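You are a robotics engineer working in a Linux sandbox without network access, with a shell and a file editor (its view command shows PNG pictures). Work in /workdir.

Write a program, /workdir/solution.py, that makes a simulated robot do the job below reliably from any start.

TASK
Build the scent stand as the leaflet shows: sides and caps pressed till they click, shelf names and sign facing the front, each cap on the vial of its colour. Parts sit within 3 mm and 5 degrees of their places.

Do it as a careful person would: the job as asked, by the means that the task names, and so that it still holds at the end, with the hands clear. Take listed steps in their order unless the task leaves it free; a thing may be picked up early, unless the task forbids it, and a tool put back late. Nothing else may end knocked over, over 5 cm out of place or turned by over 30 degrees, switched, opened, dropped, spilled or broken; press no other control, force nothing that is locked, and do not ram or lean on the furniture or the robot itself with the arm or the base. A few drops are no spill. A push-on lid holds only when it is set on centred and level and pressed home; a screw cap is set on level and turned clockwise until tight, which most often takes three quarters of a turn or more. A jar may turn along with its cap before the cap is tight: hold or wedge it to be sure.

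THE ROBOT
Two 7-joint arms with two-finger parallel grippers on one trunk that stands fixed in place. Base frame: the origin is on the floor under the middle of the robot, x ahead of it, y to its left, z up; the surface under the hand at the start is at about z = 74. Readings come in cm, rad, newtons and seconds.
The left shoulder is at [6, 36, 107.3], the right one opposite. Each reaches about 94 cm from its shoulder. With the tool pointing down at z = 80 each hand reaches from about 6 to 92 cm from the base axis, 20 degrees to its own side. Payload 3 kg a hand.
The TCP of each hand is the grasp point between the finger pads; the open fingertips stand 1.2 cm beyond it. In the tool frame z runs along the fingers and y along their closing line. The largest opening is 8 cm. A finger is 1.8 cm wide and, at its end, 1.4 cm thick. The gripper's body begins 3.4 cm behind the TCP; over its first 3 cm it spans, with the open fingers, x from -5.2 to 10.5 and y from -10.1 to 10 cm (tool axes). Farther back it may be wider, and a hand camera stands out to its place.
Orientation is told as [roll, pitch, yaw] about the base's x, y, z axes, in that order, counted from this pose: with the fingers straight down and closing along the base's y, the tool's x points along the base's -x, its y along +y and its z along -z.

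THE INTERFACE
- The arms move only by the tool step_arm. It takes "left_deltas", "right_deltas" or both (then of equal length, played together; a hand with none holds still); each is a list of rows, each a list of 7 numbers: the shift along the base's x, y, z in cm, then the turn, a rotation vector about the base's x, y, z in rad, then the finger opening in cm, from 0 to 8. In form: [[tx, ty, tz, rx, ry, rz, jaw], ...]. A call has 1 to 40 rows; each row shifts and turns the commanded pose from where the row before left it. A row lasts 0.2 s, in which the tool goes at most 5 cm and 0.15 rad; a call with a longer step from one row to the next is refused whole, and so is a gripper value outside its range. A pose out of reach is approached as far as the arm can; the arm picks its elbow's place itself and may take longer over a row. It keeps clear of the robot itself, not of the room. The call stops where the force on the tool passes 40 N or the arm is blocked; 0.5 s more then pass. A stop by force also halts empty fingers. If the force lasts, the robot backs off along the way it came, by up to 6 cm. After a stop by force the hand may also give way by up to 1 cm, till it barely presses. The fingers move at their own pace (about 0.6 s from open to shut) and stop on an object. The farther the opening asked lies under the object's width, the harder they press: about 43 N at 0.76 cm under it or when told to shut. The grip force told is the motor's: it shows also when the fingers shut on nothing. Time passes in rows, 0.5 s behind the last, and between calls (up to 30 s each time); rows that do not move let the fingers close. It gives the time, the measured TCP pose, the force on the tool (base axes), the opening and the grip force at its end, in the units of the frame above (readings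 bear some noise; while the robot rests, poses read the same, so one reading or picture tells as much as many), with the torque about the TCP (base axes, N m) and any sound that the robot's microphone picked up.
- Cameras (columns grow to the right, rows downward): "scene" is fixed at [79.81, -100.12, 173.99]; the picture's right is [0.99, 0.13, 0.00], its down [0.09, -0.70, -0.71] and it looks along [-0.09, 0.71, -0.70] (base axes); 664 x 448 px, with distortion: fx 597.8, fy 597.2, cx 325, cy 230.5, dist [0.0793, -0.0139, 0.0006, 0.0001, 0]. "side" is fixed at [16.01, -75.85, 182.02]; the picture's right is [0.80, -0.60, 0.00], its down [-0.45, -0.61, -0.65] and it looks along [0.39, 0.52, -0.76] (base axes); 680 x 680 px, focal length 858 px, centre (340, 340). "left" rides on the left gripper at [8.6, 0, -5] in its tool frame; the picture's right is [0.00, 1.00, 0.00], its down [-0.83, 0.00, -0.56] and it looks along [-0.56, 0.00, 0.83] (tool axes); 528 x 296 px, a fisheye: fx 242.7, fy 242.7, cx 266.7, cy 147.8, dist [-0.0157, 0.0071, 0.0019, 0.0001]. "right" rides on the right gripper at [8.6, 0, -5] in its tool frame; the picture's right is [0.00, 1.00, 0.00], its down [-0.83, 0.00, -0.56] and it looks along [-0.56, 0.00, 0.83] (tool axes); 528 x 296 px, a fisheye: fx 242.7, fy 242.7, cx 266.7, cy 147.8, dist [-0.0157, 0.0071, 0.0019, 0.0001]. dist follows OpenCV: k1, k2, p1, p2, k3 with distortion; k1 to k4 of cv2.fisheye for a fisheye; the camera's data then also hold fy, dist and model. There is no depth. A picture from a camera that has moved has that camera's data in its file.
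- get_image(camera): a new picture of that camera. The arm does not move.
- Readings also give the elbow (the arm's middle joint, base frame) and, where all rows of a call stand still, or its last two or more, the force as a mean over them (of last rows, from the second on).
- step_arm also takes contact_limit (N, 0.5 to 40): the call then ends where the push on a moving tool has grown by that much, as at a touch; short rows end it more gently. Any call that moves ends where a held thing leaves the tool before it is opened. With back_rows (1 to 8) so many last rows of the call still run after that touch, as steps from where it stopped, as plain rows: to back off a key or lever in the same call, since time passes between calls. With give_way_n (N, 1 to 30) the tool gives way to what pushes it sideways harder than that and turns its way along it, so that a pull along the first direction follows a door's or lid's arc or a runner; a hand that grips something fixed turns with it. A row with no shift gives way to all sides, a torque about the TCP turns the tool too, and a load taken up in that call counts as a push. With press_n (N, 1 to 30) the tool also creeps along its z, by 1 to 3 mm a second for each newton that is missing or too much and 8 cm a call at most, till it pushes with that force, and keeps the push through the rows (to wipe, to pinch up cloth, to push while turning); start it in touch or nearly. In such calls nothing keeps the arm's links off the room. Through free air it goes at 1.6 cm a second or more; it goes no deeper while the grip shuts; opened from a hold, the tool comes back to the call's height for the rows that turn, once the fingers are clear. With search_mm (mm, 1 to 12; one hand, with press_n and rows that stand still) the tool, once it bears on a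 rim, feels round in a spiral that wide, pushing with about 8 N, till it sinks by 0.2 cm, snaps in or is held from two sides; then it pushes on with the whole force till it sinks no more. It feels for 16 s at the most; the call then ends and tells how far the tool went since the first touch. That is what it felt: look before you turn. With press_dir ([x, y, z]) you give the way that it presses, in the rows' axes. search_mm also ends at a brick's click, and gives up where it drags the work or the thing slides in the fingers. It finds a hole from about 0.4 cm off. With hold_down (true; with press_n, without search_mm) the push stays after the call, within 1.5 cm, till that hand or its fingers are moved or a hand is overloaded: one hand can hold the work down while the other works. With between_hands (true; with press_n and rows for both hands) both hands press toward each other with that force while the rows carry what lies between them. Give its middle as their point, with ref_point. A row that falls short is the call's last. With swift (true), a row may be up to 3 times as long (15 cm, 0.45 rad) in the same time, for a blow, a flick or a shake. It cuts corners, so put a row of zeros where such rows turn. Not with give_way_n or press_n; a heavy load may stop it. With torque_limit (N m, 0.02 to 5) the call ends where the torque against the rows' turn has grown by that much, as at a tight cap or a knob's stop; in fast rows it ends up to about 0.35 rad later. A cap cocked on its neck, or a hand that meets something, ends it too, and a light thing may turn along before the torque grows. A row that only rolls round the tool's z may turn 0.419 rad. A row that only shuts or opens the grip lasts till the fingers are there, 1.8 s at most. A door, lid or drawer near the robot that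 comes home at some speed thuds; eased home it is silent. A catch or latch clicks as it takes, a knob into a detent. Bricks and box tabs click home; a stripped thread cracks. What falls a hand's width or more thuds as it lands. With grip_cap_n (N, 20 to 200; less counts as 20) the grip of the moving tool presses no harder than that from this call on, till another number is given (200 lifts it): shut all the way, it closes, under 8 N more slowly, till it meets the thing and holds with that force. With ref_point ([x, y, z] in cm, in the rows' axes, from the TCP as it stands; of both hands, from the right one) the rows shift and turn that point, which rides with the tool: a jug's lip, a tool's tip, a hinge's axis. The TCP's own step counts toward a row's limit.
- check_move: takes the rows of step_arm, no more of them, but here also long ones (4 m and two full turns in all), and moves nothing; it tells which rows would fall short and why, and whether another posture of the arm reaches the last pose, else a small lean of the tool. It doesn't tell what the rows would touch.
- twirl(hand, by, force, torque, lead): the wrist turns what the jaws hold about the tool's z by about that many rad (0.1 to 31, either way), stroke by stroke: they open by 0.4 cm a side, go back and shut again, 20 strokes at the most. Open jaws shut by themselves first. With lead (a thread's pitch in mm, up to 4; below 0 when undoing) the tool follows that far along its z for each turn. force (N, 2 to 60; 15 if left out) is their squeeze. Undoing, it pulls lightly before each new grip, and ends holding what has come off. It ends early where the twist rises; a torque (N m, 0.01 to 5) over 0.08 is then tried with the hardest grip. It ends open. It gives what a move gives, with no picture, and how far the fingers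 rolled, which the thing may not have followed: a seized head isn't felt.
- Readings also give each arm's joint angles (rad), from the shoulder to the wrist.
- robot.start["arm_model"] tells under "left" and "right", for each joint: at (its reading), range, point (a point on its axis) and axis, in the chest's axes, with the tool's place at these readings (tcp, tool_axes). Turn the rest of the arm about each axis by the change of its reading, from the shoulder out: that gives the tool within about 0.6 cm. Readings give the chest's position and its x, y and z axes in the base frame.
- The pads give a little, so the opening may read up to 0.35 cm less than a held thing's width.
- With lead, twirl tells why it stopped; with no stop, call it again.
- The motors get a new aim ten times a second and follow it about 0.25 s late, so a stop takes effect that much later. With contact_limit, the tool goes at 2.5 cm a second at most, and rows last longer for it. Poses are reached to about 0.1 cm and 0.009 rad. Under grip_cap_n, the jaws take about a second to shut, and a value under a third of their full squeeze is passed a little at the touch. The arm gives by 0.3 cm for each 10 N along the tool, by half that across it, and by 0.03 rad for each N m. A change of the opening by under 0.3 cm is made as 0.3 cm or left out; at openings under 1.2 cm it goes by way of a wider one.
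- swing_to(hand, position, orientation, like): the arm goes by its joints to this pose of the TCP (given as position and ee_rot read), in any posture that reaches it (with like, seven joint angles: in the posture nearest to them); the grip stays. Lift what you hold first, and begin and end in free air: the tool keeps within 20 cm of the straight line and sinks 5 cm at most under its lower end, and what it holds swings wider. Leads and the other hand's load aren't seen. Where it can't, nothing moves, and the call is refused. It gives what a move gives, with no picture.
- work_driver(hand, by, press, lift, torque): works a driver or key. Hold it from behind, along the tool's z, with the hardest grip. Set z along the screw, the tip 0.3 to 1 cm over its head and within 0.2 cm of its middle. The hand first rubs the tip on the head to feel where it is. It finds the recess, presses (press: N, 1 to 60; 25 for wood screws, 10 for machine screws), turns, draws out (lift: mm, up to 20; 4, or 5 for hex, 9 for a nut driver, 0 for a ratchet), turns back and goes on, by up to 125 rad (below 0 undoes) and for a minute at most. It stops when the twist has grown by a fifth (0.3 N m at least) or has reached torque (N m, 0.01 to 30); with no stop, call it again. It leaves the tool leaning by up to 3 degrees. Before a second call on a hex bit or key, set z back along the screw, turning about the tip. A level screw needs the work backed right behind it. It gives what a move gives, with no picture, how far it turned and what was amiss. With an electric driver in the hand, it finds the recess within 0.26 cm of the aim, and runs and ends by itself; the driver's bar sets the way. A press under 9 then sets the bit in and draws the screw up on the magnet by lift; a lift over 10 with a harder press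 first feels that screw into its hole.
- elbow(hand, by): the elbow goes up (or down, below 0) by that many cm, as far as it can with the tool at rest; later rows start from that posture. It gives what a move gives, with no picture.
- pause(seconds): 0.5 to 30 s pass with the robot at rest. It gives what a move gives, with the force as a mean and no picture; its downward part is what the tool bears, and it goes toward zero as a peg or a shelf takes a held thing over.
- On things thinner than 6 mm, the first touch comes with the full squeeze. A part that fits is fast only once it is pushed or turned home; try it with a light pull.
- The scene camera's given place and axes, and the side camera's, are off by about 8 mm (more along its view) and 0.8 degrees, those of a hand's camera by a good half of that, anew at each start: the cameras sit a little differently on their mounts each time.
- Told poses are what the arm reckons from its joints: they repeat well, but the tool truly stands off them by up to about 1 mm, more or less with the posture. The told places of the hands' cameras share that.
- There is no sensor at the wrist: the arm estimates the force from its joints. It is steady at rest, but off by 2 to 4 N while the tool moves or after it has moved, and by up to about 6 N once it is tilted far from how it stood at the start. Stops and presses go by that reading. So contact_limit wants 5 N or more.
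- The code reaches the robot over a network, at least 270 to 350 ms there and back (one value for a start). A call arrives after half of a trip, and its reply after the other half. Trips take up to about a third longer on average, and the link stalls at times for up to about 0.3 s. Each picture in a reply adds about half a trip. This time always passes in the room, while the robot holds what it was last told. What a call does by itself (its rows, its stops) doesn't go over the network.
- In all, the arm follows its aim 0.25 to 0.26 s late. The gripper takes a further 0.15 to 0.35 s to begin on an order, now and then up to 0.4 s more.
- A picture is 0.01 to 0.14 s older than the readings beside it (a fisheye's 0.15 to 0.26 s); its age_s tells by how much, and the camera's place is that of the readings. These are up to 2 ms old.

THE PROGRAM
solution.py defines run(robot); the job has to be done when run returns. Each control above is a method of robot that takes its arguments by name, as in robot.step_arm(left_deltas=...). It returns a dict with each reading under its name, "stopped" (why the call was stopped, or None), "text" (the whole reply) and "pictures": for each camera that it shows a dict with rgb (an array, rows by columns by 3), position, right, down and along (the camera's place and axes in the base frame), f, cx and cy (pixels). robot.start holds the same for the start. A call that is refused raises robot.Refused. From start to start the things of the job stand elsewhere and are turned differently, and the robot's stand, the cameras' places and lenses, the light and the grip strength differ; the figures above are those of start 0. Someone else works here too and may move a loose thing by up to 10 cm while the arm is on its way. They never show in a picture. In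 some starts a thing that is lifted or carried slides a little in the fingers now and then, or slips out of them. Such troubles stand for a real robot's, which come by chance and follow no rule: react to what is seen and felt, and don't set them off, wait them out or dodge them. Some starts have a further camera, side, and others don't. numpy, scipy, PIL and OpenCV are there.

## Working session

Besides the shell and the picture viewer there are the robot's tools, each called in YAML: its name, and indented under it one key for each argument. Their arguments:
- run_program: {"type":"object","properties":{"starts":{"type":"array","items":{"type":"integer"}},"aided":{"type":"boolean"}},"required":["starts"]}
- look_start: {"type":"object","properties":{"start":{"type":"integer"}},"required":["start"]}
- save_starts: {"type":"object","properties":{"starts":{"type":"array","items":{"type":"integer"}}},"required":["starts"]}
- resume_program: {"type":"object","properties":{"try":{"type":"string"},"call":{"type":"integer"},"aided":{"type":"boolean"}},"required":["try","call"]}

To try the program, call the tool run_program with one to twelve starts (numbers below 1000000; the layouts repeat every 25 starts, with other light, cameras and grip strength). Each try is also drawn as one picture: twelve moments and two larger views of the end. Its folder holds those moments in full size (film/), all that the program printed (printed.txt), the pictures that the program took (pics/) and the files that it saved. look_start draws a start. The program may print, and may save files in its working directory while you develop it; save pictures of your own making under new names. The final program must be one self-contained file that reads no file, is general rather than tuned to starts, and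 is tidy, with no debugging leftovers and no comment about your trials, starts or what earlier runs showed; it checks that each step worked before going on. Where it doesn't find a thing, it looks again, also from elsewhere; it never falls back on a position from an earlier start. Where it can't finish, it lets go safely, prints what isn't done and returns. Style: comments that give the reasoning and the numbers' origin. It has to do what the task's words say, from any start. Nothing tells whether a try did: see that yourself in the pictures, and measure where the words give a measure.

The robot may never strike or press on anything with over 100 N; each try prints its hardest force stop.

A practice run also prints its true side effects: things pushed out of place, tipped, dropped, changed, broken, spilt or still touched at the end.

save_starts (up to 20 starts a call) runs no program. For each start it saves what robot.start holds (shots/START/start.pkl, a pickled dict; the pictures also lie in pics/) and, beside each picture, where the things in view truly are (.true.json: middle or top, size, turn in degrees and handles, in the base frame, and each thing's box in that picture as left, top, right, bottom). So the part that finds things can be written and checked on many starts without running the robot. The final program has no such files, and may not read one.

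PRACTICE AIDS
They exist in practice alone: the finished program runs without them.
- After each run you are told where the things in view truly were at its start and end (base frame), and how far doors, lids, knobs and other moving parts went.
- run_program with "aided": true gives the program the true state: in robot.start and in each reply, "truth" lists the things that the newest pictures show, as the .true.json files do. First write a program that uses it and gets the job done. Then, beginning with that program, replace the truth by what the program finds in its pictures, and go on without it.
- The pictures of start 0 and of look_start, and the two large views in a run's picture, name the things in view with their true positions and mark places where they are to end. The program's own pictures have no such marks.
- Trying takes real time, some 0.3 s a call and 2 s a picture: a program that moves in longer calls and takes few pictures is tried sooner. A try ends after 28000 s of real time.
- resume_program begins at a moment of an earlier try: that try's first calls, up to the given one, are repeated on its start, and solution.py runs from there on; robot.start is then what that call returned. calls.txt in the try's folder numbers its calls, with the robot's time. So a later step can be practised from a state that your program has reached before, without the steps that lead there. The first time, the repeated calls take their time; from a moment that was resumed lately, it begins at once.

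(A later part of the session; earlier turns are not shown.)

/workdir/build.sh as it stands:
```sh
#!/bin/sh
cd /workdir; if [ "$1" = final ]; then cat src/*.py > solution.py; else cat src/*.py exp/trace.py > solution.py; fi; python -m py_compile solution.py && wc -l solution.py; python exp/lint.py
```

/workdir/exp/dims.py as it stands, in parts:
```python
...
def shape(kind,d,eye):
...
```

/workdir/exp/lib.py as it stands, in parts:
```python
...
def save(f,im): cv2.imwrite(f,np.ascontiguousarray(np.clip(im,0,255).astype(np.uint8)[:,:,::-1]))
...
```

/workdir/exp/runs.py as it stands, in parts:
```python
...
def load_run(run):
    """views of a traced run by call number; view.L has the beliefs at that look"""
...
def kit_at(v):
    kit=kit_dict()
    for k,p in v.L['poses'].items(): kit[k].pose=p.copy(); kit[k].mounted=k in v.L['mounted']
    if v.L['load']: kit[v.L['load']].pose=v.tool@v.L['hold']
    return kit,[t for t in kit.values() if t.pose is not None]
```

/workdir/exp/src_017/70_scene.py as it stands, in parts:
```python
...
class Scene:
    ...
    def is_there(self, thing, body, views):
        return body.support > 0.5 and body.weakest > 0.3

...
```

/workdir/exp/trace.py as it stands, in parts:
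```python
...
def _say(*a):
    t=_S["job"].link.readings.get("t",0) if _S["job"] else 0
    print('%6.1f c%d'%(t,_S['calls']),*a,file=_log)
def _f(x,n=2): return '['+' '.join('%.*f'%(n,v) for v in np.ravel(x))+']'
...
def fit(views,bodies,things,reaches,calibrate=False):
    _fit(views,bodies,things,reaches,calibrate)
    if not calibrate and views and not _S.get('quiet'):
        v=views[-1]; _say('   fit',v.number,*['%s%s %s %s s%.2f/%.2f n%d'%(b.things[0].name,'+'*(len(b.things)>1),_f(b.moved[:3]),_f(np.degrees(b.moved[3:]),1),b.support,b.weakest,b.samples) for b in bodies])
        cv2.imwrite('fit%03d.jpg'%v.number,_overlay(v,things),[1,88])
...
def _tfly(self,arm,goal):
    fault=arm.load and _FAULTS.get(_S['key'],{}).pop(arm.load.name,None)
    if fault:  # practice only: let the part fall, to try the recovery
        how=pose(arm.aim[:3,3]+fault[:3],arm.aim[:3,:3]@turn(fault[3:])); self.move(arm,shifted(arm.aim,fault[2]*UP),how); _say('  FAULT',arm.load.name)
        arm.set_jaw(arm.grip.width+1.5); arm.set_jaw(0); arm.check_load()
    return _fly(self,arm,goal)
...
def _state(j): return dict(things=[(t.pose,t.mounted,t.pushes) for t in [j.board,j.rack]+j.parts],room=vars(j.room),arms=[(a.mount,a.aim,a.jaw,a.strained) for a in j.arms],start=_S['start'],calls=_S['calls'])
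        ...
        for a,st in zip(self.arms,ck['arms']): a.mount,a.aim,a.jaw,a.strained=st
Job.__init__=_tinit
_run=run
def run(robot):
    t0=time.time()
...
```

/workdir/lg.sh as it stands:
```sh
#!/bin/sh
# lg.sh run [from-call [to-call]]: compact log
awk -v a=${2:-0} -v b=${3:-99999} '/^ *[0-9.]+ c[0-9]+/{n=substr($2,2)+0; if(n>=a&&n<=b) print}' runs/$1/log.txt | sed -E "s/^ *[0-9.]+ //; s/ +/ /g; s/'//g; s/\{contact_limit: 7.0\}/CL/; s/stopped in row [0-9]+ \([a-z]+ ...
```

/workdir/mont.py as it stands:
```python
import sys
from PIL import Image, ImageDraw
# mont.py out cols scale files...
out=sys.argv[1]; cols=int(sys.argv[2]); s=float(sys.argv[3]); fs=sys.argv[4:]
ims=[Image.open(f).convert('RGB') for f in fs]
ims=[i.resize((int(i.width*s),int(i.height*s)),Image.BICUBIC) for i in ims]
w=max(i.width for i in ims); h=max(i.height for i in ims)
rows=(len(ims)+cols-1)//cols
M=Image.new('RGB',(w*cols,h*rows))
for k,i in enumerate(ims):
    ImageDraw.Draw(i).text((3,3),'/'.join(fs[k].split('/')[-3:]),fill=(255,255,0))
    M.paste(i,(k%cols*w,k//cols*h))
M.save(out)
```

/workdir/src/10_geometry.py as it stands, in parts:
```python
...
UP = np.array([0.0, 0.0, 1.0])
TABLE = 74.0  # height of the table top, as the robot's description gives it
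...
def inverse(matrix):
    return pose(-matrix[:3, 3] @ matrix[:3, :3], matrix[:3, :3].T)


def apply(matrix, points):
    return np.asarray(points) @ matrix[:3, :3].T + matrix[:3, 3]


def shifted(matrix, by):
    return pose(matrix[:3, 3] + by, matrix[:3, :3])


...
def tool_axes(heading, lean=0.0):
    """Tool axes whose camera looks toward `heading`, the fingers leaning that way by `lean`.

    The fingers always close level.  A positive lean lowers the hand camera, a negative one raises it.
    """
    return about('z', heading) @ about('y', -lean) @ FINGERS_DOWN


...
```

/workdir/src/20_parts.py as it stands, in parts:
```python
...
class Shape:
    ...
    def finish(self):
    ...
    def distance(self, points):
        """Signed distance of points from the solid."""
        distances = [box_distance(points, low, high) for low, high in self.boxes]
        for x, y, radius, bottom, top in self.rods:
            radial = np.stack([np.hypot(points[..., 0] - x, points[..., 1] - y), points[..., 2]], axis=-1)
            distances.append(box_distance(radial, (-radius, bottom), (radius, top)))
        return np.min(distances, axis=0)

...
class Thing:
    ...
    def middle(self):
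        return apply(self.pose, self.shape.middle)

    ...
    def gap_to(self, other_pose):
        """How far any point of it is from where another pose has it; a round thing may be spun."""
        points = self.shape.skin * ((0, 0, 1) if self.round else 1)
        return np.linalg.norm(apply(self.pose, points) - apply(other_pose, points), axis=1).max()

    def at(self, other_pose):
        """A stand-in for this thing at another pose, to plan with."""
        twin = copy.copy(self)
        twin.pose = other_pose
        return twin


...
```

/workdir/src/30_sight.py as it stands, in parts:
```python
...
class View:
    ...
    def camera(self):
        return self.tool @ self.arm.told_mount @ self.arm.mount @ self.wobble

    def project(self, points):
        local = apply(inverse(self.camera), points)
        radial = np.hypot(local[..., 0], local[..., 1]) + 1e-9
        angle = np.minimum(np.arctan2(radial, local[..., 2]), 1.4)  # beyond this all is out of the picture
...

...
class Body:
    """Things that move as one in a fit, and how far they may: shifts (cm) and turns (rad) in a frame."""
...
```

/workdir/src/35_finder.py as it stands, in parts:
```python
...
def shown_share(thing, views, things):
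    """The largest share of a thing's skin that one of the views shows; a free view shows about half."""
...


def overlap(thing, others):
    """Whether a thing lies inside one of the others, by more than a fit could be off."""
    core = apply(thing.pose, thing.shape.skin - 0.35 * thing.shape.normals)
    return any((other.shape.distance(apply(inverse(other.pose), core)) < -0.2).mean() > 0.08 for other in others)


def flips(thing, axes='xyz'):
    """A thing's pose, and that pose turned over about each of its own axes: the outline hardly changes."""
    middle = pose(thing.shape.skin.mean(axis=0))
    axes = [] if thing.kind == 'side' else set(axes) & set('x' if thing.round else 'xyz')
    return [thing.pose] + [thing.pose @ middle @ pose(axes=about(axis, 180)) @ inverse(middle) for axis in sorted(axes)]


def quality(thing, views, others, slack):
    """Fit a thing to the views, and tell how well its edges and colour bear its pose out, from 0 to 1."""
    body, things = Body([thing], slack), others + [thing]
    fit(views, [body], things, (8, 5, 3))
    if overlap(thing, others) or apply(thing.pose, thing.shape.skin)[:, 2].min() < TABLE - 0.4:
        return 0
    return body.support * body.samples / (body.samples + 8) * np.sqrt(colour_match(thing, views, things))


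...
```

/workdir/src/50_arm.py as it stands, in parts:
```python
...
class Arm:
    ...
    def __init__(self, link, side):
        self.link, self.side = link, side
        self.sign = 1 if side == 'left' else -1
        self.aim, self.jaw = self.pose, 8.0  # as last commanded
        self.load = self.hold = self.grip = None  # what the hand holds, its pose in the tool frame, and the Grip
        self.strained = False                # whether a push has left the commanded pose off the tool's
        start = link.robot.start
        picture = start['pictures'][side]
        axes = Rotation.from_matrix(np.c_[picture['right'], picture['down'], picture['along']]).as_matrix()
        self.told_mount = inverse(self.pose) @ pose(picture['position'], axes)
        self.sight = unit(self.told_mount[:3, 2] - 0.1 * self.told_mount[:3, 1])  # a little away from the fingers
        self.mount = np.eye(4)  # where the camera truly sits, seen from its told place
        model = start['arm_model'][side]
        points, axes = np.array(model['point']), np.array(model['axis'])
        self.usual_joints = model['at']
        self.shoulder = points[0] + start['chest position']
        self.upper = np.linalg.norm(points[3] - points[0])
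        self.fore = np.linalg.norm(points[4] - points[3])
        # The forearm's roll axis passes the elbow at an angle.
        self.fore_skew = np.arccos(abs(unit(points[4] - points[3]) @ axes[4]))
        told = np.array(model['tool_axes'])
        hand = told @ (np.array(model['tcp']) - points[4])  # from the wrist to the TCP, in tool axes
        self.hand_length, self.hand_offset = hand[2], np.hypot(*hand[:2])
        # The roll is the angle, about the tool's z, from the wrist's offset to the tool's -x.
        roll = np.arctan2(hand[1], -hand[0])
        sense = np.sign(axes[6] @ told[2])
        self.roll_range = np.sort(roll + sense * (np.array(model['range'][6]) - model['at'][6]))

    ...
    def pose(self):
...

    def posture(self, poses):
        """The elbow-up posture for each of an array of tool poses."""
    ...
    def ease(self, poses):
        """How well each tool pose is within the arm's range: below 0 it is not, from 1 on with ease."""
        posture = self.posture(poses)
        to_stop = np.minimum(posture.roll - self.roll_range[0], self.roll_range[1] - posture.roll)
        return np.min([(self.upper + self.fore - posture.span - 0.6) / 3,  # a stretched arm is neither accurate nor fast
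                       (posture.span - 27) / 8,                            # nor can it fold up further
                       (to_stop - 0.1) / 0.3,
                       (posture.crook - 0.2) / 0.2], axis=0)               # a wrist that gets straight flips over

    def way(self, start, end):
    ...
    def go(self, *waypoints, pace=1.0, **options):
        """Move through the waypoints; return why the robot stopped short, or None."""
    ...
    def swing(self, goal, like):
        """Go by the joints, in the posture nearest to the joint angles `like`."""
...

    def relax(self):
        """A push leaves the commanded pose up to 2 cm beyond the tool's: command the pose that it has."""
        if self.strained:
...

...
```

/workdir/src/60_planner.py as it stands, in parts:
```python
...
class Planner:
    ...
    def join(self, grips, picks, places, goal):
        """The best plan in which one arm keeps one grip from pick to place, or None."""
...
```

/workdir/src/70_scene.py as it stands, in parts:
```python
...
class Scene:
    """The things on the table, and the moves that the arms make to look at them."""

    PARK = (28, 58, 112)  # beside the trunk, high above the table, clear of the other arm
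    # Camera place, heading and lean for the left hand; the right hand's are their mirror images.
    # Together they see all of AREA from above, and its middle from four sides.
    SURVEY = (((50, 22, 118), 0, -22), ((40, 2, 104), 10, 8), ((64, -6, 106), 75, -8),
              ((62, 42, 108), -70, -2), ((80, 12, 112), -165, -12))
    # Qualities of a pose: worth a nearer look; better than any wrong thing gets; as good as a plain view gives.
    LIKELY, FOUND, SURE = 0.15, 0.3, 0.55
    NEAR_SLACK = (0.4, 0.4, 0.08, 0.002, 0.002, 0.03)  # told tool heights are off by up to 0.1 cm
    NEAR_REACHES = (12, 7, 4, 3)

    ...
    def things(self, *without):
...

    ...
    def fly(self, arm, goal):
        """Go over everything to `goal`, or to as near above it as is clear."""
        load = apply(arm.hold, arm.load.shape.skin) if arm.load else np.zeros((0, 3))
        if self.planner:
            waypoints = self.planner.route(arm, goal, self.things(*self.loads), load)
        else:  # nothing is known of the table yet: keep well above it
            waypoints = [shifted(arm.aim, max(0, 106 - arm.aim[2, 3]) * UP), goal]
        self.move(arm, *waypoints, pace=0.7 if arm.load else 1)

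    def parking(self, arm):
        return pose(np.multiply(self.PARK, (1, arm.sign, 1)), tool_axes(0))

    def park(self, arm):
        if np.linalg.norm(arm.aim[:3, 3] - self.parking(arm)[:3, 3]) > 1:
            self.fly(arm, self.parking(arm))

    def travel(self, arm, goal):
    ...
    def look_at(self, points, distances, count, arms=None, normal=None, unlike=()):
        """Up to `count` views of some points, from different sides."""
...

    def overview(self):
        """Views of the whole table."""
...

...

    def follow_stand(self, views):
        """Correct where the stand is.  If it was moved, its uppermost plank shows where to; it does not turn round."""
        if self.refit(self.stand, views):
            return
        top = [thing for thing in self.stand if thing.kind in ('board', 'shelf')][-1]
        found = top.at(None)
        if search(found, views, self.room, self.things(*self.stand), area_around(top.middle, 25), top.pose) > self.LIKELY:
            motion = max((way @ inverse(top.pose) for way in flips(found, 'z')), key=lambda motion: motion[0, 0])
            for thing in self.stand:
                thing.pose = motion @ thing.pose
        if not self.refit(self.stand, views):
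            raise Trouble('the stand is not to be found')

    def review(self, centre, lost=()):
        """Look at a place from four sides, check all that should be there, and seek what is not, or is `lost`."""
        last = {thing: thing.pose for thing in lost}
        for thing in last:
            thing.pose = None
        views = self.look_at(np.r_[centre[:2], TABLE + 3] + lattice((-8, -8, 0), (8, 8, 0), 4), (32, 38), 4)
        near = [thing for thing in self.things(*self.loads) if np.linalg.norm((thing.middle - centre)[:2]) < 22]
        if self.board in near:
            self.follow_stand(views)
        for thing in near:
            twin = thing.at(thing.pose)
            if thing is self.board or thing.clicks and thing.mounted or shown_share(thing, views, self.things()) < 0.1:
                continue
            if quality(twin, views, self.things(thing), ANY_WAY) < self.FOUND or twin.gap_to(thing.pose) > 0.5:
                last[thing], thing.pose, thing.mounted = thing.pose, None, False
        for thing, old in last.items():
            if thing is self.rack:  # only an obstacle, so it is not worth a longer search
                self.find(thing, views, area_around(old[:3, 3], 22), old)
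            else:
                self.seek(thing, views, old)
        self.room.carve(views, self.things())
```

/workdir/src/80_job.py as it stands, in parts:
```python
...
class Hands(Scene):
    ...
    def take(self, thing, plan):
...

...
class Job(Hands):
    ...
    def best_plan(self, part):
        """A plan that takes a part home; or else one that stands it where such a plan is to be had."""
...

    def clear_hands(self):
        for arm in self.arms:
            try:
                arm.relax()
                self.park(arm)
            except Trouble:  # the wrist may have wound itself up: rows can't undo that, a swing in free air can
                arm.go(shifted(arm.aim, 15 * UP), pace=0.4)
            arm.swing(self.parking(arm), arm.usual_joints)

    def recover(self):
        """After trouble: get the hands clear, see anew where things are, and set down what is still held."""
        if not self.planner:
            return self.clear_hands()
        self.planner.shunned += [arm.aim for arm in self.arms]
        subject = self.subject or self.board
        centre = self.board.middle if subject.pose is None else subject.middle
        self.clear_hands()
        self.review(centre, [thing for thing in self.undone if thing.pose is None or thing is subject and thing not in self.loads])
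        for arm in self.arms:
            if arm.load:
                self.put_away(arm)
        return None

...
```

```bash
cd /workdir && W=130 ./lg.sh 019_start9 200 405 | grep -vE "relax|held .*\[(-?\.?0+ ?){3}\]" | awk '/fit [0-9]+ board/{ if ($0 ~ /\[-?\.[2-9]|\[-?[1-9]/) print; next} /fit/{next} /take/{next} /^c[0-9]+ [lr] \[/{next} {print}' | head -70; W=200 ./lg.sh 019_start9 449 470
```

```text
c201 r CL [39.98 2.58 76.46] F [.5 -1.6 1.4] open 3.09 
c203 insert right 1.00 h90 l-10 > h87 l-10 grip[0 .0 2.4][70 -3 89]
c205 held 205 sign [-.41 .03 2.33] [.1 -.2 .2] s.97
c205 fit 205 board+ [.60 -.05 .39] [.1 .2 .2] s.51/.43 n393
c207 fit 207 board+ [.41 -.12 -.34] [0 -.1 .4] s.90/.82 n399
c209 r CL [70.65 -2.77 94.21] F [.3 -.2 2.3] open 1.73 
c210 r {P8, gw2} [70.65 -2.77 94.21] F [-.7 -1.2 7.0] open 1.73 
c218 r CL [79.50 -30.92 77.63] F [.6 .4 .6] open 4.35 
c220 insert right 1.00 h107 l-5 > h-2 l-5 grip[0 .0 3.6][57 2 78]
c224 r CL [56.97 1.98 81.94] F [-.6 -.9 3.8] open 2.99 
c225 r {P8, gw2} [56.97 1.98 81.93] F [1.0 -.1 7.2] open 2.99 
c233 r CL [63.42 -23.28 77.64] F [.8 .4 2.5] open 4.28 
c235 insert right 1.00 h85 l-10 > h-2 l-10 grip[.1 0 3.6][57 -6 78]
c239 r CL [56.65 -6.03 81.94] F [.6 -.2 .9] open 2.96 
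c240 r {P8, gw2} [56.67 -6.02 81.93] F [-1.4 -1.5 7.3] open 2.96 
c248 r CL [62.95 -36.50 77.63] F [.4 0 1.0] open 4.28 
c250 insert right 1.00 h130 l10 > h-17 l10 grip[-.1 0 3.6][62 2 81]
c254 r CL [62.10 1.87 84.95] F [2.1 -1.4 .9] open 2.99 
c255 r {P8, gw2} [62.10 1.89 84.94] F [1.7 -.9 7.1] open 2.99 
c263 r CL [76.20 -24.59 77.64] F [.7 -.9 1.0] open 4.28 
c265 insert right 1.00 h-6 l0 > h-18 l0 grip[0 .0 3.6][62 -6 81]
c269 r CL [61.88 -6.18 84.95] F [0 -.3 1.7] open 2.99 
c270 r {P8, gw2} [61.89 -6.17 84.94] F [-.3 .4 6.9] open 2.99 
c278 r CL [63.80 -31.08 77.87] F [1.0 -.3 1.4] open 4.28 
c280 insert right 1.00 h-80 l-20 > h177 l-20 grip[.2 0 4.0][67 2 84]
c284 r CL [67.00 1.50 88.35] F [1.2 -1.3 3.1] open 2.89 
c285 r {P8, gw2} [67.00 1.51 88.35] F [1.1 -1.8 7.2] open 2.89 
c293 r CL [69.55 -26.68 78.04] F [.4 0 2.0] open 4.28 
c295 insert right 1.00 h-84 l-20 > h178 l-20 grip[.2 0 4.0][67 -6 84]
c299 r CL [66.65 -6.50 89.29] F [.1 .9 0] open 2.86 TOUCH
c300 r {P8, gw2} [66.65 -6.52 88.69] F [-.9 1.0 2.1] open 2.86 
c309 l CL [43.64 -29.10 75.58] F [.1 -.4 -.1] open 4.01 
c311 insert left 1.00 h142 l-5 > h-2 l-5 grip[.1 0 1.5][57 2 83]
c315 l CL [56.98 1.92 84.56] F [-.4 -.3 .6] open 2.62 TOUCH
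c316 l {P8, gw2} [56.96 1.90 84.53] F [-.2 .4 6.0] open 2.62 
c317 l {P30, gw2} [57.05 1.88 84.33] F [-.9 .9 29.3] open 2.62 heard: snap
c321 fit 321 board+ [.05 0 .05] [-.2 .1 0] s.79/.76 n727
c326 r CL [69.88 -39.10 75.51] F [.5 .3 1.6] open 3.98 
c328 insert right 1.00 h8 l-5 > h-2 l-5 grip[.1 0 1.5][57 -6 83]
c332 r CL [56.66 -5.98 84.56] F [.1 .4 2.0] open 2.62 TOUCH
c333 r {P8, gw2} [56.71 -5.98 84.54] F [-.6 .4 8.1] open 2.62 
c334 r {P30, gw2} [56.80 -5.99 84.37] F [-.9 -1.3 31.3] open 2.62 heard: snap
c343 l CL [47.27 -12.53 75.54] F [-.2 .1 .2] open 4.01 
c345 insert left 1.00 h19 l5 > h-17 l5 grip[-.1 0 1.5][62 2 86]
c347 fit 347 board+ [-.03 -.14 -.09] [-.2 .1 -.1] s.83/.81 n741
c349 l CL [62.15 1.80 87.61] F [.2 .6 -.8] open 2.58 TOUCH
c350 l {P8, gw2} [62.20 1.81 87.58] F [-.3 .6 8.7] open 2.58 
c351 l {P30, gw2} [62.20 1.79 87.37] F [-.3 .4 29.9] open 2.58 heard: snap
c359 l CL [41.34 -22.83 75.53] F [-.7 .4 .6] open 4.01 
c361 insert left 1.00 h-137 l-0 > h-3 l0 grip[0 .0 1.6][62 -6 86]
c363 fit 363 board+ [-.01 0 .01] [.2 0 .2] s.86/.82 n745
c365 l CL [61.81 -6.21 87.62] F [.6 .1 .2] open 2.58 TOUCH
c366 l {P8, gw2} [61.86 -6.24 87.59] F [-.4 .7 7.0] open 2.58 
c367 l {P30, gw2} [61.93 -6.22 87.30] F [-.4 .5 29.1] open 2.58 heard: snap
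c376 r CL [47.03 -36.59 75.67] F [.8 -.2 1.7] open 4.01 
c378 insert right 1.00 h-1 l-15 > h178 l-15 grip[.2 0 1.7][67 1 89]
c382 r CL [67.09 1.49 90.82] F [.3 -.8 2.4] open 2.58 TOUCH
c383 r {P8, gw2} [67.12 1.50 90.81] F [.4 -.4 6.9] open 2.58 
c384 r {P30, gw2} [67.17 1.55 90.63] F [-.6 -1.7 28.6] open 2.58 heard: snap
c393 l CL [50.38 -29.07 75.62] F [-1.2 1.6 .3] open 3.98 
c395 insert left 1.00 h-44 l15 > h-2 l15 grip[-.2 0 1.7][67 -7 89]
c399 l CL [66.83 -6.64 91.59] F [-.8 .6 -.4] open 2.58 TOUCH
c400 l {P8, gw2} [66.86 -6.61 90.61] F [-2.8 1.0 7.6] open 2.58 
c401 l {P30, gw2} [66.85 -6.60 90.45] F [-2.4 .7 29.8] open 2.58 heard: snap
c405 review 
c449 search orange vial .12 [98.4 12.5 84.2] up[0 .0 -1.0] views [441, 443, 445, 447, 449]
c449 !! seek the orange vial is not to be found
c449 checks brown shelf .75/.13, pink shelf .83/.08, cream shelf .35/.05, sign .78/.09, orange vial .00/.22, blue vial .00/.08, red vial .00/.47, purple vial .00/.36, yellow vial .00/.15, green vial .
c449 recover
c450 r relax [27.99 -57.99 112.03] F [.7 .4 1.3] open 7.99 
c452 l relax [28.05 58.03 112.00] F [.2 1.1 -.5] open 7.99 
c452 review 
c461 fit 461 board+ [0 0 -.07] [0 0 -.1] s.78/.75 n3242
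c461 seek orange vial 
c461 search orange vial .20 [25.0 -25.4 92.7] up[.7 -.7 .1] views [454, 456, 458, 461]
c462 l [21.33 -19.09 105.81] F [-1.2 -.2 0] open 7.99 Q[.86 -.04 .47 2.24 -.29 .67 .80] left hand out of reach, approached as far as the arm can: row 12 (row 12: the arm would meet the other arm; shor
c462 !! seek the left arm fell short
c462 checks brown shelf .62/.26, pink shelf .63/.18, cream shelf .41/.18, sign .73/.13
c462 recover
c463 REFUSED swing_to the robot refused a move (it found no way there; nothing moved)
c463 !! recover the robot refused a move (it found no way there; nothing moved)
c463 recover
c464 REFUSED swing_to the robot refused a move (it found no way there; nothing moved)
c464 !! recover the robot refused a move (it found no way there; nothing moved)
c464 recover
c465 REFUSED swing_to the robot refused a move (it found no way there; nothing moved)
c465 !! recover the robot refused a move (it found no way there; nothing moved)
c465 leave
c466 REFUSED swing_to the robot refused a move (it found no way there; nothing moved)
c466 real 1083 s mounted 12 [c129 take: the cream shelf slipped out of the fingers, c449 seek: the orange vial is not to be found, c462 seek: the left arm fell short, c463 recover: used a move (it fou
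```

```bash
cd /workdir && python - <<'E'
f='src/35_finder.py'; s=open(f).read()
old=s[s.index("def overlap(thing, others):"):s.index("def flips(")]
new='''def plausible(thing, others):
    """Whether a thing rests on something, and lies inside nothing by more than a fit could be off.

    The shapes have no holes, so a part may reach into what bears it or what it bears.
    """
    skin = apply(thing.pose, thing.shape.skin)
    core = apply(thing.pose, thing.shape.skin - 0.35 * thing.shape.normals)
    resting_on = skin[:, 2].min() < TABLE + 0.6
    for other in others:
        if np.linalg.norm(other.middle - thing.middle) < other.shape.radius + thing.shape.radius + 1:
            distances = other.shape.distance(apply(inverse(other.pose), core))
            resting_on |= distances.min() < 1
            fitted = {bearer.name for bearer in thing.bearers + other.bearers} & {thing.name, other.name}
            if (distances < -0.2).mean() > (0.45 if fitted else 0.08):
                return False
    return resting_on and skin[:, 2].min() > TABLE - 0.4


'''
s=s.replace(old,new)
s=s.replace('''def quality(thing, views, others, slack):''','''def quality(thing, views, others, slack, reaches=(8, 5, 3)):''')
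s=s.replace('''    fit(views, [body], things, (8, 5, 3))
    if overlap(thing, others) or apply(thing.pose, thing.shape.skin)[:, 2].min() < TABLE - 0.4:
''','''    fit(views, [body], things, reaches)
    if not plausible(thing, others):
''')
open(f,'w').write(s)
E
cat > exp/t_review.py <<'E'
from exp.runs import *
for run,ns in [('019_start3',[363,366,369,372]),('019_start8',[390,392,395,398]),('019_start9',[408,410,412,415]),('019_start1',[307,309,311,313]),('019_start8',[160,163,165,167]),('019_start9',[134,137,140,143])]:
    arms,V,D=load_run(run); views=[V[n] for n in ns]; kit,things=kit_at(views[0]); stand=[t for t in things if t.mounted]
    fit(views,[Body(stand,Scene.NEAR_SLACK)],things,Scene.NEAR_REACHES)
    out=[];neg=[]
    for t in list(kit.values())[2:]:
        others=[x for x in things if x is not t]
        if t.mounted:
            tw=t.at(t.pose); sh=shown_share(tw,views,others+[tw]); q=quality(tw,views,others,np.repeat([0.1,0.02],3),(3,2.5)); out.append('%s%s %.2f/%.1f(%.2f)'%(t.name[:2],t.kind[0],q,tw.gap_to(t.pose),sh))
        elif all(b.mounted for b in t.bearers):
            tw=t.at(t.home); q=quality(tw,views,others,np.repeat([0.1,0.02],3),(3,2.5)); neg.append('%s%s %.2f'%(t.name[:2],t.kind[0],q))
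    print(run,' '.join(out),'\n   NEG',' '.join(neg))
E
python -m exp.t_review
```

```text
019_start3 les 0.59/0.1(0.25) ris 0.54/0.2(0.15) brs 0.73/0.1(0.49) pis 0.78/0.1(0.47) crs 0.47/0.1(0.45) sis 0.70/0.1(0.48) orv 0.40/0.0(0.30) blv 0.20/0.1(0.30) rev 0.49/0.0(0.28) puv 0.22/0.0(0.30) yev 0.58/0.0(0.30) grv 0.45/0.1(0.28) orc 0.74/0.1(0.60) blc 0.84/0.1(0.60) rec 0.76/0.1(0.60) puc 0.75/0.2(0.60) yec 0.79/0.1(0.60) grc 0.75/0.1(0.60) 
   NEG 
019_start8 les 0.61/0.1(0.15) ris 0.59/0.1(0.15) brs 0.80/0.2(0.49) pis 0.83/0.1(0.47) crs 0.50/0.1(0.47) sis 0.67/0.1(0.48) orv 0.23/0.0(0.30) blv 0.24/0.0(0.28) rev 0.31/0.1(0.30) puv 0.32/0.1(0.30) yev 0.47/0.0(0.30) grv 0.51/0.0(0.28) orc 0.80/0.0(0.61) blc 0.82/0.1(0.60) rec 0.80/0.1(0.60) puc 0.86/0.1(0.60) yec 0.82/0.1(0.60) grc 0.80/0.1(0.60) 
   NEG 
019_start9 les 0.71/0.1(0.24) ris 0.61/0.1(0.20) brs 0.76/0.1(0.45) pis 0.83/0.1(0.47) crs 0.35/0.0(0.46) sis 0.79/0.1(0.57) orv 0.51/0.1(0.30) blv 0.26/0.0(0.26) rev 0.56/0.1(0.28) puv 0.25/0.0(0.30) yev 0.50/0.0(0.30) grv 0.43/0.1(0.28) orc 0.80/0.1(0.60) blc 0.80/0.0(0.60) rec 0.84/0.1(0.60) puc 0.77/0.1(0.58) yec 0.77/0.1(0.60) grc 0.78/0.1(0.60) 
   NEG 
019_start1 les 0.62/0.1(0.16) ris 0.55/0.1(0.14) brs 0.79/0.2(0.49) pis 0.91/0.1(0.47) crs 0.58/0.1(0.49) sis 0.65/0.2(0.23) orv 0.63/0.0(0.47) blv 0.46/0.0(0.49) rev 0.71/0.1(0.48) puv 0.58/0.1(0.48) yev 0.73/0.0(0.49) 
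   NEG grv 0.00 orc 0.03 blc 0.00 rec 0.10 puc 0.00 yec 0.00
019_start8 les 0.63/0.1(0.28) ris 0.69/0.1(0.25) brs 0.86/0.1(0.57) pis 0.90/0.1(0.57) 
   NEG crs 0.07 sis 0.00 orv 0.20 blv 0.00 rev 0.03 puv 0.00
019_start9 les 0.73/0.1(0.40) ris 0.68/0.1(0.37) brs 0.69/0.1(0.56) pis 0.93/0.1(0.59) 
   NEG crs 0.05 sis 0.01 orv 0.00 blv 0.00 rev 0.03 puv 0.00
```

```bash
cd /workdir && python - <<'E'
def sub(f,old,new):
    s=open(f).read(); assert s.count(old)==1,(f,old,s.count(old)); open(f,'w').write(s.replace(old,new))
sub('src/50_arm.py','''        to_stop = np.minimum(posture.roll - self.roll_range[0], self.roll_range[1] - posture.roll)
''','''        to_stop = np.minimum(posture.roll - self.roll_range[0], self.roll_range[1] - posture.roll)
        to_other = np.min([np.linalg.norm((own - other * np.array([1, -1, 1]))[..., :2], axis=-1)
                           for own in (poses[..., :3, 3], posture.forearm[..., :3, 3])
                           for other in (self.shoulder, self.parking[:3, 3])], axis=0)
''')
sub('src/50_arm.py','''                       (to_stop - 0.1) / 0.3,
''','''                       (to_stop - 0.1) / 0.3,
                       (to_other - 27) / 3,                                # two half grippers, and the robot's own margin
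''')
sub('src/50_arm.py','''        self.aim, self.jaw = self.pose, 8.0  # as last commanded
''','''        self.parking = pose((28, 58 * self.sign, 112), tool_axes(0))  # beside the trunk, high above the table
        self.aim, self.jaw = self.pose, 8.0  # as last commanded
''')
sub('src/70_scene.py','''    PARK = (28, 58, 112)  # beside the trunk, high above the table, clear of the other arm
''','')
sub('src/70_scene.py','''    def parking(self, arm):
        return pose(np.multiply(self.PARK, (1, arm.sign, 1)), tool_axes(0))

    def park(self, arm):
        if np.linalg.norm(arm.aim[:3, 3] - self.parking(arm)[:3, 3]) > 1:
            self.fly(arm, self.parking(arm))
''','''    def park(self, arm):
        if np.linalg.norm(arm.aim[:3, 3] - arm.parking[:3, 3]) > 1:
            self.fly(arm, arm.parking)
''')
sub('src/70_scene.py','''        load = apply(arm.hold, arm.load.shape.skin) if arm.load else np.zeros((0, 3))
''','''        load = np.zeros((0, 3))
        if arm.load:  # it may slide down in the fingers unnoticed
            load = np.vstack([apply(shifted(arm.hold, sag * UP), arm.load.shape.skin) for sag in (0, 1.5)])
''')
s=open('src/70_scene.py').read()
old=s[s.index("        for thing in near:\n            twin"):s.index("        for thing, old in last.items():")]
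sub('src/70_scene.py',old,'''        for thing in reversed(near):
            # Board and sides were checked as one.  A capped vial shows little of itself, but its cap shows well.
            vouched = [self.board] + [part.bearers[0] if part.round else part for part in self.stand if part.clicks]
            if thing not in vouched and not self.is_there(thing, views):
                last[thing], thing.pose, thing.mounted = thing.pose, None, False
''')
sub('src/70_scene.py','''    def follow_stand(self, views):''','''    def is_there(self, thing, views):
        """False if the views show a thing's place without it; an empty place has a quality of up to 0.2."""
        return (shown_share(thing, views, self.things()) < 0.1
                or quality(thing.at(thing.pose), views, self.things(thing), np.repeat([0.1, 0.02], 3), (3, 2.5)) > 0.25)

    def follow_stand(self, views):''')
s=open('src/80_job.py').read()
old=s[s.index("    def clear_hands(self):"):s.index("    def recover(self):")]
sub('src/80_job.py',old,'''    def clear_hands(self):
        """Park both arms.  A wrist may have wound itself up: rows can't undo that, a swing in free air can."""
        for arm in self.arms:
            try:
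                arm.relax()
                self.park(arm)
            except Trouble:
                arm.go(shifted(arm.aim, 15 * UP), pace=0.4)
        for arm in self.arms:
            with suppress(Trouble):
                arm.swing(arm.parking, arm.usual_joints)

''')
E
./build.sh; ls runs/019_start3/ck* | tr '\n' ' '; grep -E " take " runs/019_start3/log.txt | awk '{print $2,$4,$5,$6}' | tr '\n' ';'; head -1 runs/019_start3/log.txt
```

```text
2170 solution.py
UNDEFINED {'gumbel', 'uniform', 'default_rng', 'choice'}
long lines [450, 839, 1165, 1363, 1402, 1987]
runs/019_start3/ck063.pkl runs/019_start3/ck080.pkl runs/019_start3/ck096.pkl runs/019_start3/ck111.pkl runs/019_start3/ck126.pkl runs/019_start3/ck139.pkl runs/019_start3/ck155.pkl runs/019_start3/ck170.pkl runs/019_start3/ck185.pkl runs/019_start3/ck200.pkl runs/019_start3/ck215.pkl runs/019_start3/ck230.pkl runs/019_start3/ck245.pkl runs/019_start3/ck260.pkl runs/019_start3/ck277.pkl runs/019_start3/ck294.pkl runs/019_start3/ck311.pkl runs/019_start3/ck329.pkl runs/019_start3/ck345.pkl c36 pink shelf right;c50 sign right 0.83;c63 left side left;c80 right side left;c96 brown shelf left;c111 pink shelf left;c126 cream shelf left;c139 cream shelf right;c155 sign right 0.84;c170 orange vial right;c185 blue vial right;c200 red vial right;c215 purple vial right;c230 yellow vial right;c245 green vial right;c260 orange cap left;c277 blue cap right;c294 red cap left;c311 purple cap right;c329 yellow cap right;c345 green cap right;   0.0 c0 key 51.0
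```

```bash
cd /workdir && sed -i 's/arm.aim\[:3,:3\]@turn(fault\[3:\]))/turn(fault[3:])@arm.aim[:3,:3])/' exp/trace.py && ./build.sh >/dev/null && echo "{51.0: {'orange cap':[-5,10,9,-1.5,0,0],'blue cap':[-12,15,9,1.6,0,0],'red cap':[-10,5,9,-1.7,0,0],'purple cap':[-8,12,9,1.4,0,0],'yellow cap':[-8,12,9,1.75,0,0],'green cap':[-8,12,9,1.2,0,0]}}" > faults.txt && echo /workdir/runs/019_start3/ck260.pkl > resume.txt; sed -n '258,263p' runs/019_start3/calls.txt
```

```text
258 629.5 s swing_to
259 631.5 s step_arm
260 631.9 s get_image
261 639.1 s step_arm
262 645.0 s step_arm
263 645.3 s get_image
```

resume_program:
  try: "019_start3"
  call: 260

```text
start 3: the program ran to its end; ended at 1279 s after 212 calls; force stops 0; side effects: none; picture: runs/020_start3/film.png
truly, at the start (base frame, cm): stand board middle [71.0, -3.0, 74.9], turned -90.0 degrees; brown shelf middle [65.3, 21.0, 74.9], turned 5.0 degrees; orange vial middle [85.9, -27.3, 76.9], turned 62.0 degrees; blue vial middle [74.2, -23.7, 76.9], turned -35.0 degrees; pink shelf middle [85.0, -2.3, 74.9], turned -89.0 degrees; red vial middle [73.2, -37.0, 76.9], turned 157.0 degrees; purple vial middle [81.1, -40.4, 76.9], turned 18.0 degrees; cream shelf middle [74.9, 12.9, 74.9], turned 0.0 degrees; yellow vial middle [82.3, -32.5, 76.9], turned 5.0 degrees; green vial middle [73.5, -30.4, 76.9], turned -14.0 degrees; name board middle [75.4, -18.0, 76.1], turned 174.0 degrees; stepped side middle [73.7, 38.4, 82.5], turned -116.0 degrees; stepped side middle [71.1, 33.0, 82.5], turned -116.0 degrees; orange cap middle [53.3, -25.3, 74.9], turned -71.0 degrees; blue cap middle [62.3, -30.6, 74.9], turned -66.0 degrees; red cap middle [56.2, -14.2, 74.9], turned -109.0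 degrees
truly, at the end (base frame, cm): stand board middle [71.0, -3.0, 74.9], turned -90.0 degrees; brown shelf middle [65.0, -3.1, 78.5], turned -90.0 degrees; orange vial middle [65.0, 0.8, 81.3], turned 12.0 degrees; blue vial middle [65.1, -7.1, 81.3], turned -113.0 degrees; pink shelf middle [70.2, -3.0, 81.5], turned -90.0 degrees; red vial middle [70.2, 1.0, 84.3], turned -145.0 degrees; purple vial middle [70.1, -7.0, 84.3], turned 26.0 degrees; cream shelf middle [75.4, -3.0, 84.5], turned -90.0 degrees; yellow vial middle [75.4, 0.9, 87.3], turned 57.0 degrees; green vial middle [75.4, -7.1, 87.3], turned -152.0 degrees; name board middle [78.9, -3.0, 91.4], turned -90.0 degrees; stepped side middle [71.0, -11.5, 82.7], turned -90.0 degrees; stepped side middle [71.0, 5.5, 82.7], turned -89.0 degrees; orange cap middle [65.0, 0.8, 83.8], turned -67.0 degrees; blue cap middle [65.1, -7.1, 83.8], turned -158.0 degrees; red cap middle [65.4, -15.6, 75.3], turned -35.0 degrees
Not finished: the purple cap is not to be found.  Not in place: red cap, purple cap, yellow cap, green cap.
```

```bash
cd /workdir && grep -E "!!|checks|search|real|REFUSED|marks|FAULT| take | hand_over | set_down | insert |heard|Error|File" runs/020_start3/log.txt | sed -E 's/^ *[0-9.]+ //; s/ +/ /g' | cut -c1-170 | head -70
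```

```text
c260 take orange cap left 1.00 h-54 l5 > h-30 l5 grip[-0.1 0.0 1.5][65 1 83]
c267 insert left 1.00 h-54 l5 > h-30 l5 grip[-0.1 0.0 1.5][65 1 83]
c268 FAULT orange cap
c269 l [48.35 -15.13 87.05] F [-2.0 -0.9 -2.1] open 4.19 heard: thud Q[-1.63 -0.95 2.30 2.12 2.69 1.67 -1.83]
c270 !! insert the orange cap slipped out of the fingers
c281 search orange cap 0.66 [43.2 -10.8 74.9] up[0.0 0.0 1.0] views [275, 277, 279, 281]
c281 checks yellow cap 0.79/0.02, purple cap 0.88/0.04, red cap 0.63/0.04, blue cap 0.90/0.03, blue vial 0.55/0.06, brown shelf 0.76/0.23
c281 take orange cap left 1.00 h-71 l-5 > h-0 l-5 grip[0.1 0.0 1.5][65 1 83]
c288 insert left 1.00 h-71 l-5 > h-0 l-5 grip[0.1 0.0 1.5][65 1 83]
c294 l {'press_n': 30, 'give_way_n': 2} [65.26 0.89 84.25] F [-0.4 0.4 29.2] open 2.6 heard: snap
c298 take blue cap right 1.00 h-13 l-5 > h15 l-5 grip[0.1 0.0 1.5][65 -7 83]
c305 insert right 1.00 h-13 l-5 > h15 l-5 grip[0.1 0.0 1.5][65 -7 83]
c306 FAULT blue cap
c308 !! insert the blue cap slipped out of the fingers
c319 search blue cap 0.67 [50.2 -17.5 74.9] up[0.0 0.0 1.0] views [313, 315, 317, 319]
c319 checks yellow cap 0.78/0.03, purple cap 0.87/0.06, red cap 0.02/0.10, orange cap 0.29/0.15, purple vial 0.52/0.14, blue vial 0.53/0.07, brown shelf 0.75/0.12
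c319 search red cap 0.60 [59.3 -13.6 74.9] up[0.0 0.0 -1.0] views [313, 315, 317, 319]
c319 take blue cap left 1.00 h141 l0 > h0 l-0 grip[0.0 0.0 1.6][65 -7 83]
c326 insert left 1.00 h141 l0 > h0 l-0 grip[0.0 0.0 1.6][65 -7 83]
c332 l {'press_n': 30, 'give_way_n': 2} [65.14 -7.09 84.43] F [0.6 0.3 29.8] open 2.6 heard: snap
c336 take red cap left 0.80 h5 l5 > h74 l-42 grip[0.1 0.0 0.3][50 1 115]
c342 hand_over left 0.80 h5 l5 > h74 l-42 grip[0.1 0.0 0.3][50 1 115]
c343 FAULT red cap
c344 l [49.47 -8.52 86.97] F [-1.4 -0.1 -3.3] open 4.21 heard: thud Q[0.58 0.67 -0.05 2.17 2.22 1.53 -1.21]
c345 !! hand_over the red cap slipped out of the fingers
c357 search red cap 0.62 [65.4 -15.6 75.3] up[-1.0 -0.0 -0.0] views [350, 352, 354, 357]
c357 checks yellow cap 0.81/0.06, purple cap 0.91/0.05, blue cap 0.72/0.04, orange cap 0.31/0.12, purple vial 0.59/0.19, pink shelf 0.85/0.12, brown shelf 0.77/0.13
c357 take purple cap right 1.00 h12 l-10 > h72 l-10 grip[0.1 0.0 1.5][50 -2 74]
c364 set_down right 1.00 h12 l-10 > h72 l-10 grip[0.1 0.0 1.5][50 -2 74]
c365 FAULT purple cap
c366 r [50.53 -7.80 87.00] F [-4.0 -0.3 -0.2] open 4.21 heard: thud
c367 !! set_down the purple cap slipped out of the fingers
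c379 search purple cap 0.00 [70.5 -6.4 86.4] up[-0.0 0.0 -1.0] views [372, 374, 376, 379]
c401 search purple cap 0.01 [70.8 -7.2 86.6] up[-0.0 -0.1 -1.0] views [390, 393, 395, 397, 399, 401]
c401 !! seek the purple cap is not to be found
c401 checks red cap 0.70/0.06, blue cap 0.85/0.08, orange cap 0.29/0.09, purple vial 0.56/0.13, red vial 0.71/0.07, pink shelf 0.83/0.15, brown shelf 0.77/0.16
c414 search purple cap 0.00 [48.6 -64.5 78.0] up[-0.3 1.0 0.0] views [406, 408, 411, 414]
c435 search purple cap 0.00 [47.5 -67.6 77.1] up[0.3 -0.9 0.2] views [424, 427, 429, 431, 433, 435]
c435 !! seek the purple cap is not to be found
c435 checks red cap 0.72/0.04, blue cap 0.84/0.11, orange cap 0.62/0.10, green vial 0.73/0.09, yellow vial 0.73/0.10, purple vial 0.32/0.12, red vial 0.61/0.06, sign 0.70
c448 search purple cap 0.00 [48.2 -65.5 78.3] up[-0.0 -1.0 -0.0] views [440, 442, 445, 448]
c469 search purple cap 0.00 [48.2 -66.3 78.5] up[-0.2 -0.7 0.7] views [458, 461, 463, 465, 467, 469]
c469 !! seek the purple cap is not to be found
c469 checks red cap 0.72/0.06, blue cap 0.85/0.12, orange cap 0.56/0.12, green vial 0.66/0.07, yellow vial 0.73/0.09, purple vial 0.31/0.11, red vial 0.68/0.04, sign 0.72
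c472 real 440 s mounted 14 ['c270 insert: the orange cap slipped out of the fingers', 'c308 insert: the blue cap slipped out of the fingers', 'c345 hand_over: the red cap
```

```bash
cd /workdir && cat > exp/t_crop.py <<'E'
from exp.runs import *
# t_crop run x y z half out n n n
run=sys.argv[1]; P=np.array([float(v) for v in sys.argv[2:5]]); half=float(sys.argv[5]); arms,V,D=load_run(run); tiles=[]
for n in map(int,sys.argv[7:]):
    v=V[n]; u=v.project(P); r=half*243/np.linalg.norm(v.camera[:3,3]-P)
    M=np.array([[120/r,0,120-u[0]*120/r],[0,120/r,120-u[1]*120/r]]); im=cv2.warpAffine(v.rgb,M,(240,240),flags=cv2.INTER_CUBIC)
    cv2.putText(im,str(n),(3,14),0,.5,(255,255,0),1); tiles.append(im)
while len(tiles)%6 and len(tiles)>6: tiles.append(tiles[0]*0)
save(sys.argv[6],np.vstack([np.hstack(tiles[k:k+6]) for k in range(0,len(tiles),6)]))
E
python -m exp.t_crop 020_start3 65.4 -15.6 75.3 3 v/a.png 350 352 354 357 372 374; python -m exp.t_crop 020_start3 65 0.8 83.3 4 v/b.png 313 315 317 319 350 352; python mont.py v/m.png 1 1 v/a.png v/b.png
```

```text
(no output)
```

View /workdir/v/m.png

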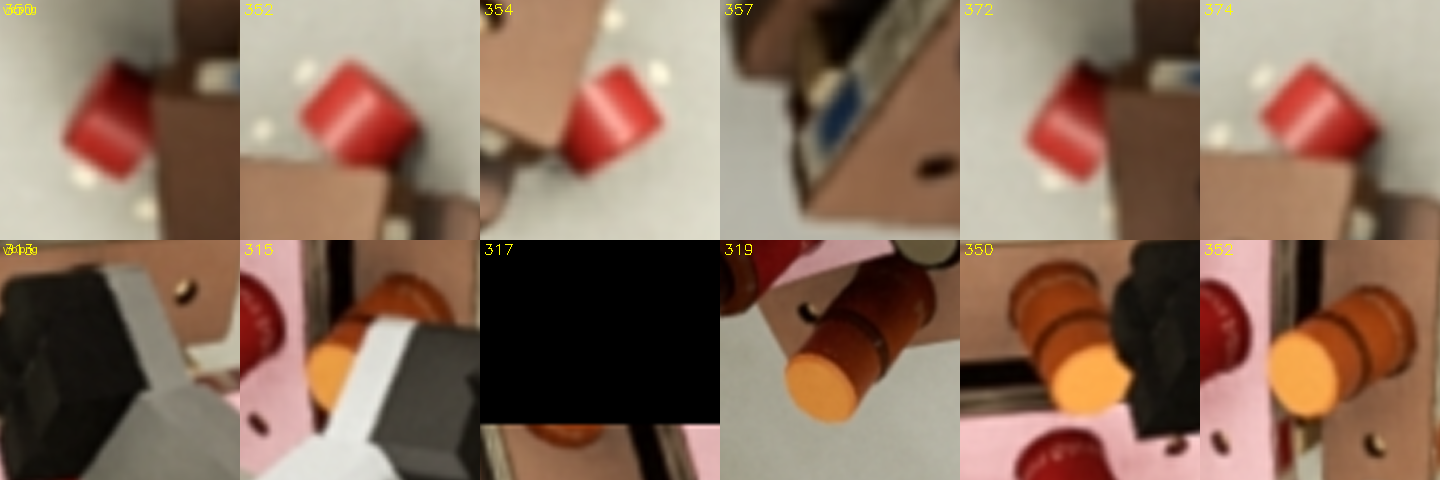

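```bash
cd /workdir && rm faults.txt && python - <<'E'
f='exp/trace.py'; s=open(f).read()
s=s.replace("Job.__init__=_tinit\n","""Job.__init__=_tinit
if os.path.exists('/workdir/script.py'): exec(open('/workdir/script.py').read())
""")
open(f,'w').write(s)
E
cat > script.py <<'E'
def _build(self):
    for part in [p for p in self.parts if p.kind=='cap']:
        try:
            part.pose=flips(part)[1]; plan,finish=self.best_plan(part); self.take(part,plan); finish(plan)
            self.look_at(part.middle[None],(20,26),2); _say('DONE',part.name,_f(part.middle))
        except Trouble as e: self.recover()
    self.overview()
    pickle.dump(_state(self),open('ck%03d.pkl'%_S['calls'],'wb'))
Job.build=_build
E
./build.sh >/dev/null
```

```text
(no output)
```

resume_program:
  try: "019_start3"
  call: 260

```text
start 3: the program ran to its end; ended at 1129 s after 168 calls; force stops 0; side effects: sc cap green on the floor; picture: runs/021_start3/film.png
truly, at the start (base frame, cm): stand board middle [71.0, -3.0, 74.9], turned -90.0 degrees; brown shelf middle [65.3, 21.0, 74.9], turned 5.0 degrees; orange vial middle [85.9, -27.3, 76.9], turned 62.0 degrees; blue vial middle [74.2, -23.7, 76.9], turned -35.0 degrees; pink shelf middle [85.0, -2.3, 74.9], turned -89.0 degrees; red vial middle [73.2, -37.0, 76.9], turned 157.0 degrees; purple vial middle [81.1, -40.4, 76.9], turned 18.0 degrees; cream shelf middle [74.9, 12.9, 74.9], turned 0.0 degrees; yellow vial middle [82.3, -32.5, 76.9], turned 5.0 degrees; green vial middle [73.5, -30.4, 76.9], turned -14.0 degrees; name board middle [75.4, -18.0, 76.1], turned 174.0 degrees; stepped side middle [73.7, 38.4, 82.5], turned -116.0 degrees; stepped side middle [71.1, 33.0, 82.5], turned -116.0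 degrees; orange cap middle [53.3, -25.3, 74.9], turned -71.0 degrees; blue cap middle [62.3, -30.6, 74.9], turned -66.0 degrees; red cap middle [56.2, -14.2, 74.9], turned -109.0 degrees
truly, at the end (base frame, cm): stand board middle [71.0, -3.0, 74.9], turned -90.0 degrees; brown shelf middle [65.0, -3.1, 78.5], turned -90.0 degrees; orange vial middle [65.0, 0.9, 81.3], turned 12.0 degrees; blue vial middle [64.9, -7.1, 81.3], turned -113.0 degrees; pink shelf middle [70.2, -3.0, 81.5], turned -90.0 degrees; red vial middle [70.2, 1.0, 84.3], turned -145.0 degrees; purple vial middle [70.1, -7.0, 84.3], turned 26.0 degrees; cream shelf middle [75.4, -3.0, 84.5], turned -90.0 degrees; yellow vial middle [75.4, 0.9, 87.3], turned 57.0 degrees; green vial middle [75.4, -7.1, 87.3], turned -152.0 degrees; name board middle [78.9, -3.0, 91.4], turned -90.0 degrees; stepped side middle [71.0, -11.5, 82.7], turned -90.0 degrees; stepped side middle [71.0, 5.5, 82.7], turned -89.0 degrees; orange cap middle [49.9, 14.9, 74.9], turned 77.0 degrees; blue cap middle [47.6, -15.0, 74.9], turned -21.0 degrees; red cap middle [42.5, 12.5, 74.9], turned -176.0 degrees
Not finished: there is no room to set the green cap down.  Not in place: orange cap, blue cap, red cap, purple cap, yellow cap, green cap.
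```

```bash
cd /workdir && W=150 ./lg.sh 021_start3 260 300; grep -E "!!|DONE|Error|File|real" runs/021_start3/log.txt | sed -E 's/^ *[0-9.]+ //; s/ +/ /g' | cut -c1-170
```

```text
c260 take orange cap right 1.00 h-24 l-15 > h67 l37 grip[-.2 0 .1][50 -1 115]
c262 fit 262 orange cap [.03 0 .00] [0 0 0] s.96/.91 n28
c264 r CL [53.48 -25.30 75.56] F [-1.1 -.1 .4] open 3.98 
c265 r [53.47 -25.33 75.57] F [-1.1 -.1 .4] open 2.62 
c266 hand_over right 1.00 h-24 l-15 > h67 l37 grip[-.2 0 .1][50 -1 115]
c268 held 268 orange cap [0 .00 0] [0 0 0] s.88
c271 l CL [50.13 .73 115.06] F [-2.8 .8 -2.1] open 3.96 
c272 l [50.16 .75 115.08] F [-2.2 .8 -1.6] open 2.58 
c273 r [49.97 -.73 115.22] F [-3.4 -.7 -1.0] open 4.03 
c274 put_away 
c274 set_down left 1.00 h-101 l64 > h-45 l-10 grip[-.2 0 1.6][50 15 74]
c277 held 277 orange cap [0 0 .00] [0 0 0] s1.00
c279 l CL [50.11 14.81 75.73] F [.7 -1.7 -.4] open 2.58 TOUCH
c280 l [50.11 14.82 75.72] F [.6 -1.8 -.5] open 3.98 
c282 fit 282 orange cap [.09 -.07 .05] [0 0 0] s.86/.79 n29
c287 DONE orange cap [50.06 14.94 74.91]
c287 take blue cap right 1.00 h-13 l-15 > h67 l37 grip[-.2 0 .1][50 -1 115]
c289 fit 289 blue cap [.04 .12 -.01] [0 0 0] s1.00/1.00 n28
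c291 r CL [62.52 -30.47 75.60] F [-.9 -.8 .3] open 4.0 
c292 r [62.53 -30.47 75.62] F [-.9 -.8 .3] open 2.6 
c293 hand_over right 1.00 h-13 l-15 > h67 l37 grip[-.2 0 .1][50 -1 115]
c295 held 295 blue cap [0 0 0] [0 .0 0] s.88
c298 l CL [50.14 .80 115.07] F [-2.1 1.5 -1.7] open 3.98 
c299 l [50.15 .78 115.10] F [-1.7 1.2 -1.5] open 2.6 
c300 r [49.94 -.83 115.22] F [-4.4 -1.3 -.1] open 4.0 
c287 DONE orange cap [50.06 14.94 74.91]
c314 DONE blue cap [47.57 -15.06 74.91]
c341 DONE red cap [42.54 12.55 74.91]
c368 DONE purple cap [54.90 -7.60 74.91]
c395 DONE yellow cap [55.01 7.51 74.91]
c409 !! put_away there is no room to set the green cap down
c421 !! put_away there is no room to set the green cap down
c421 !! put_away there is no room to set the green cap down
c428 real 412 s mounted 12 ['c409 put_away: there is no room to set the green cap down', 'c421 put_away: there is no room to set the green cap down', 'c421 put_away: ther
```

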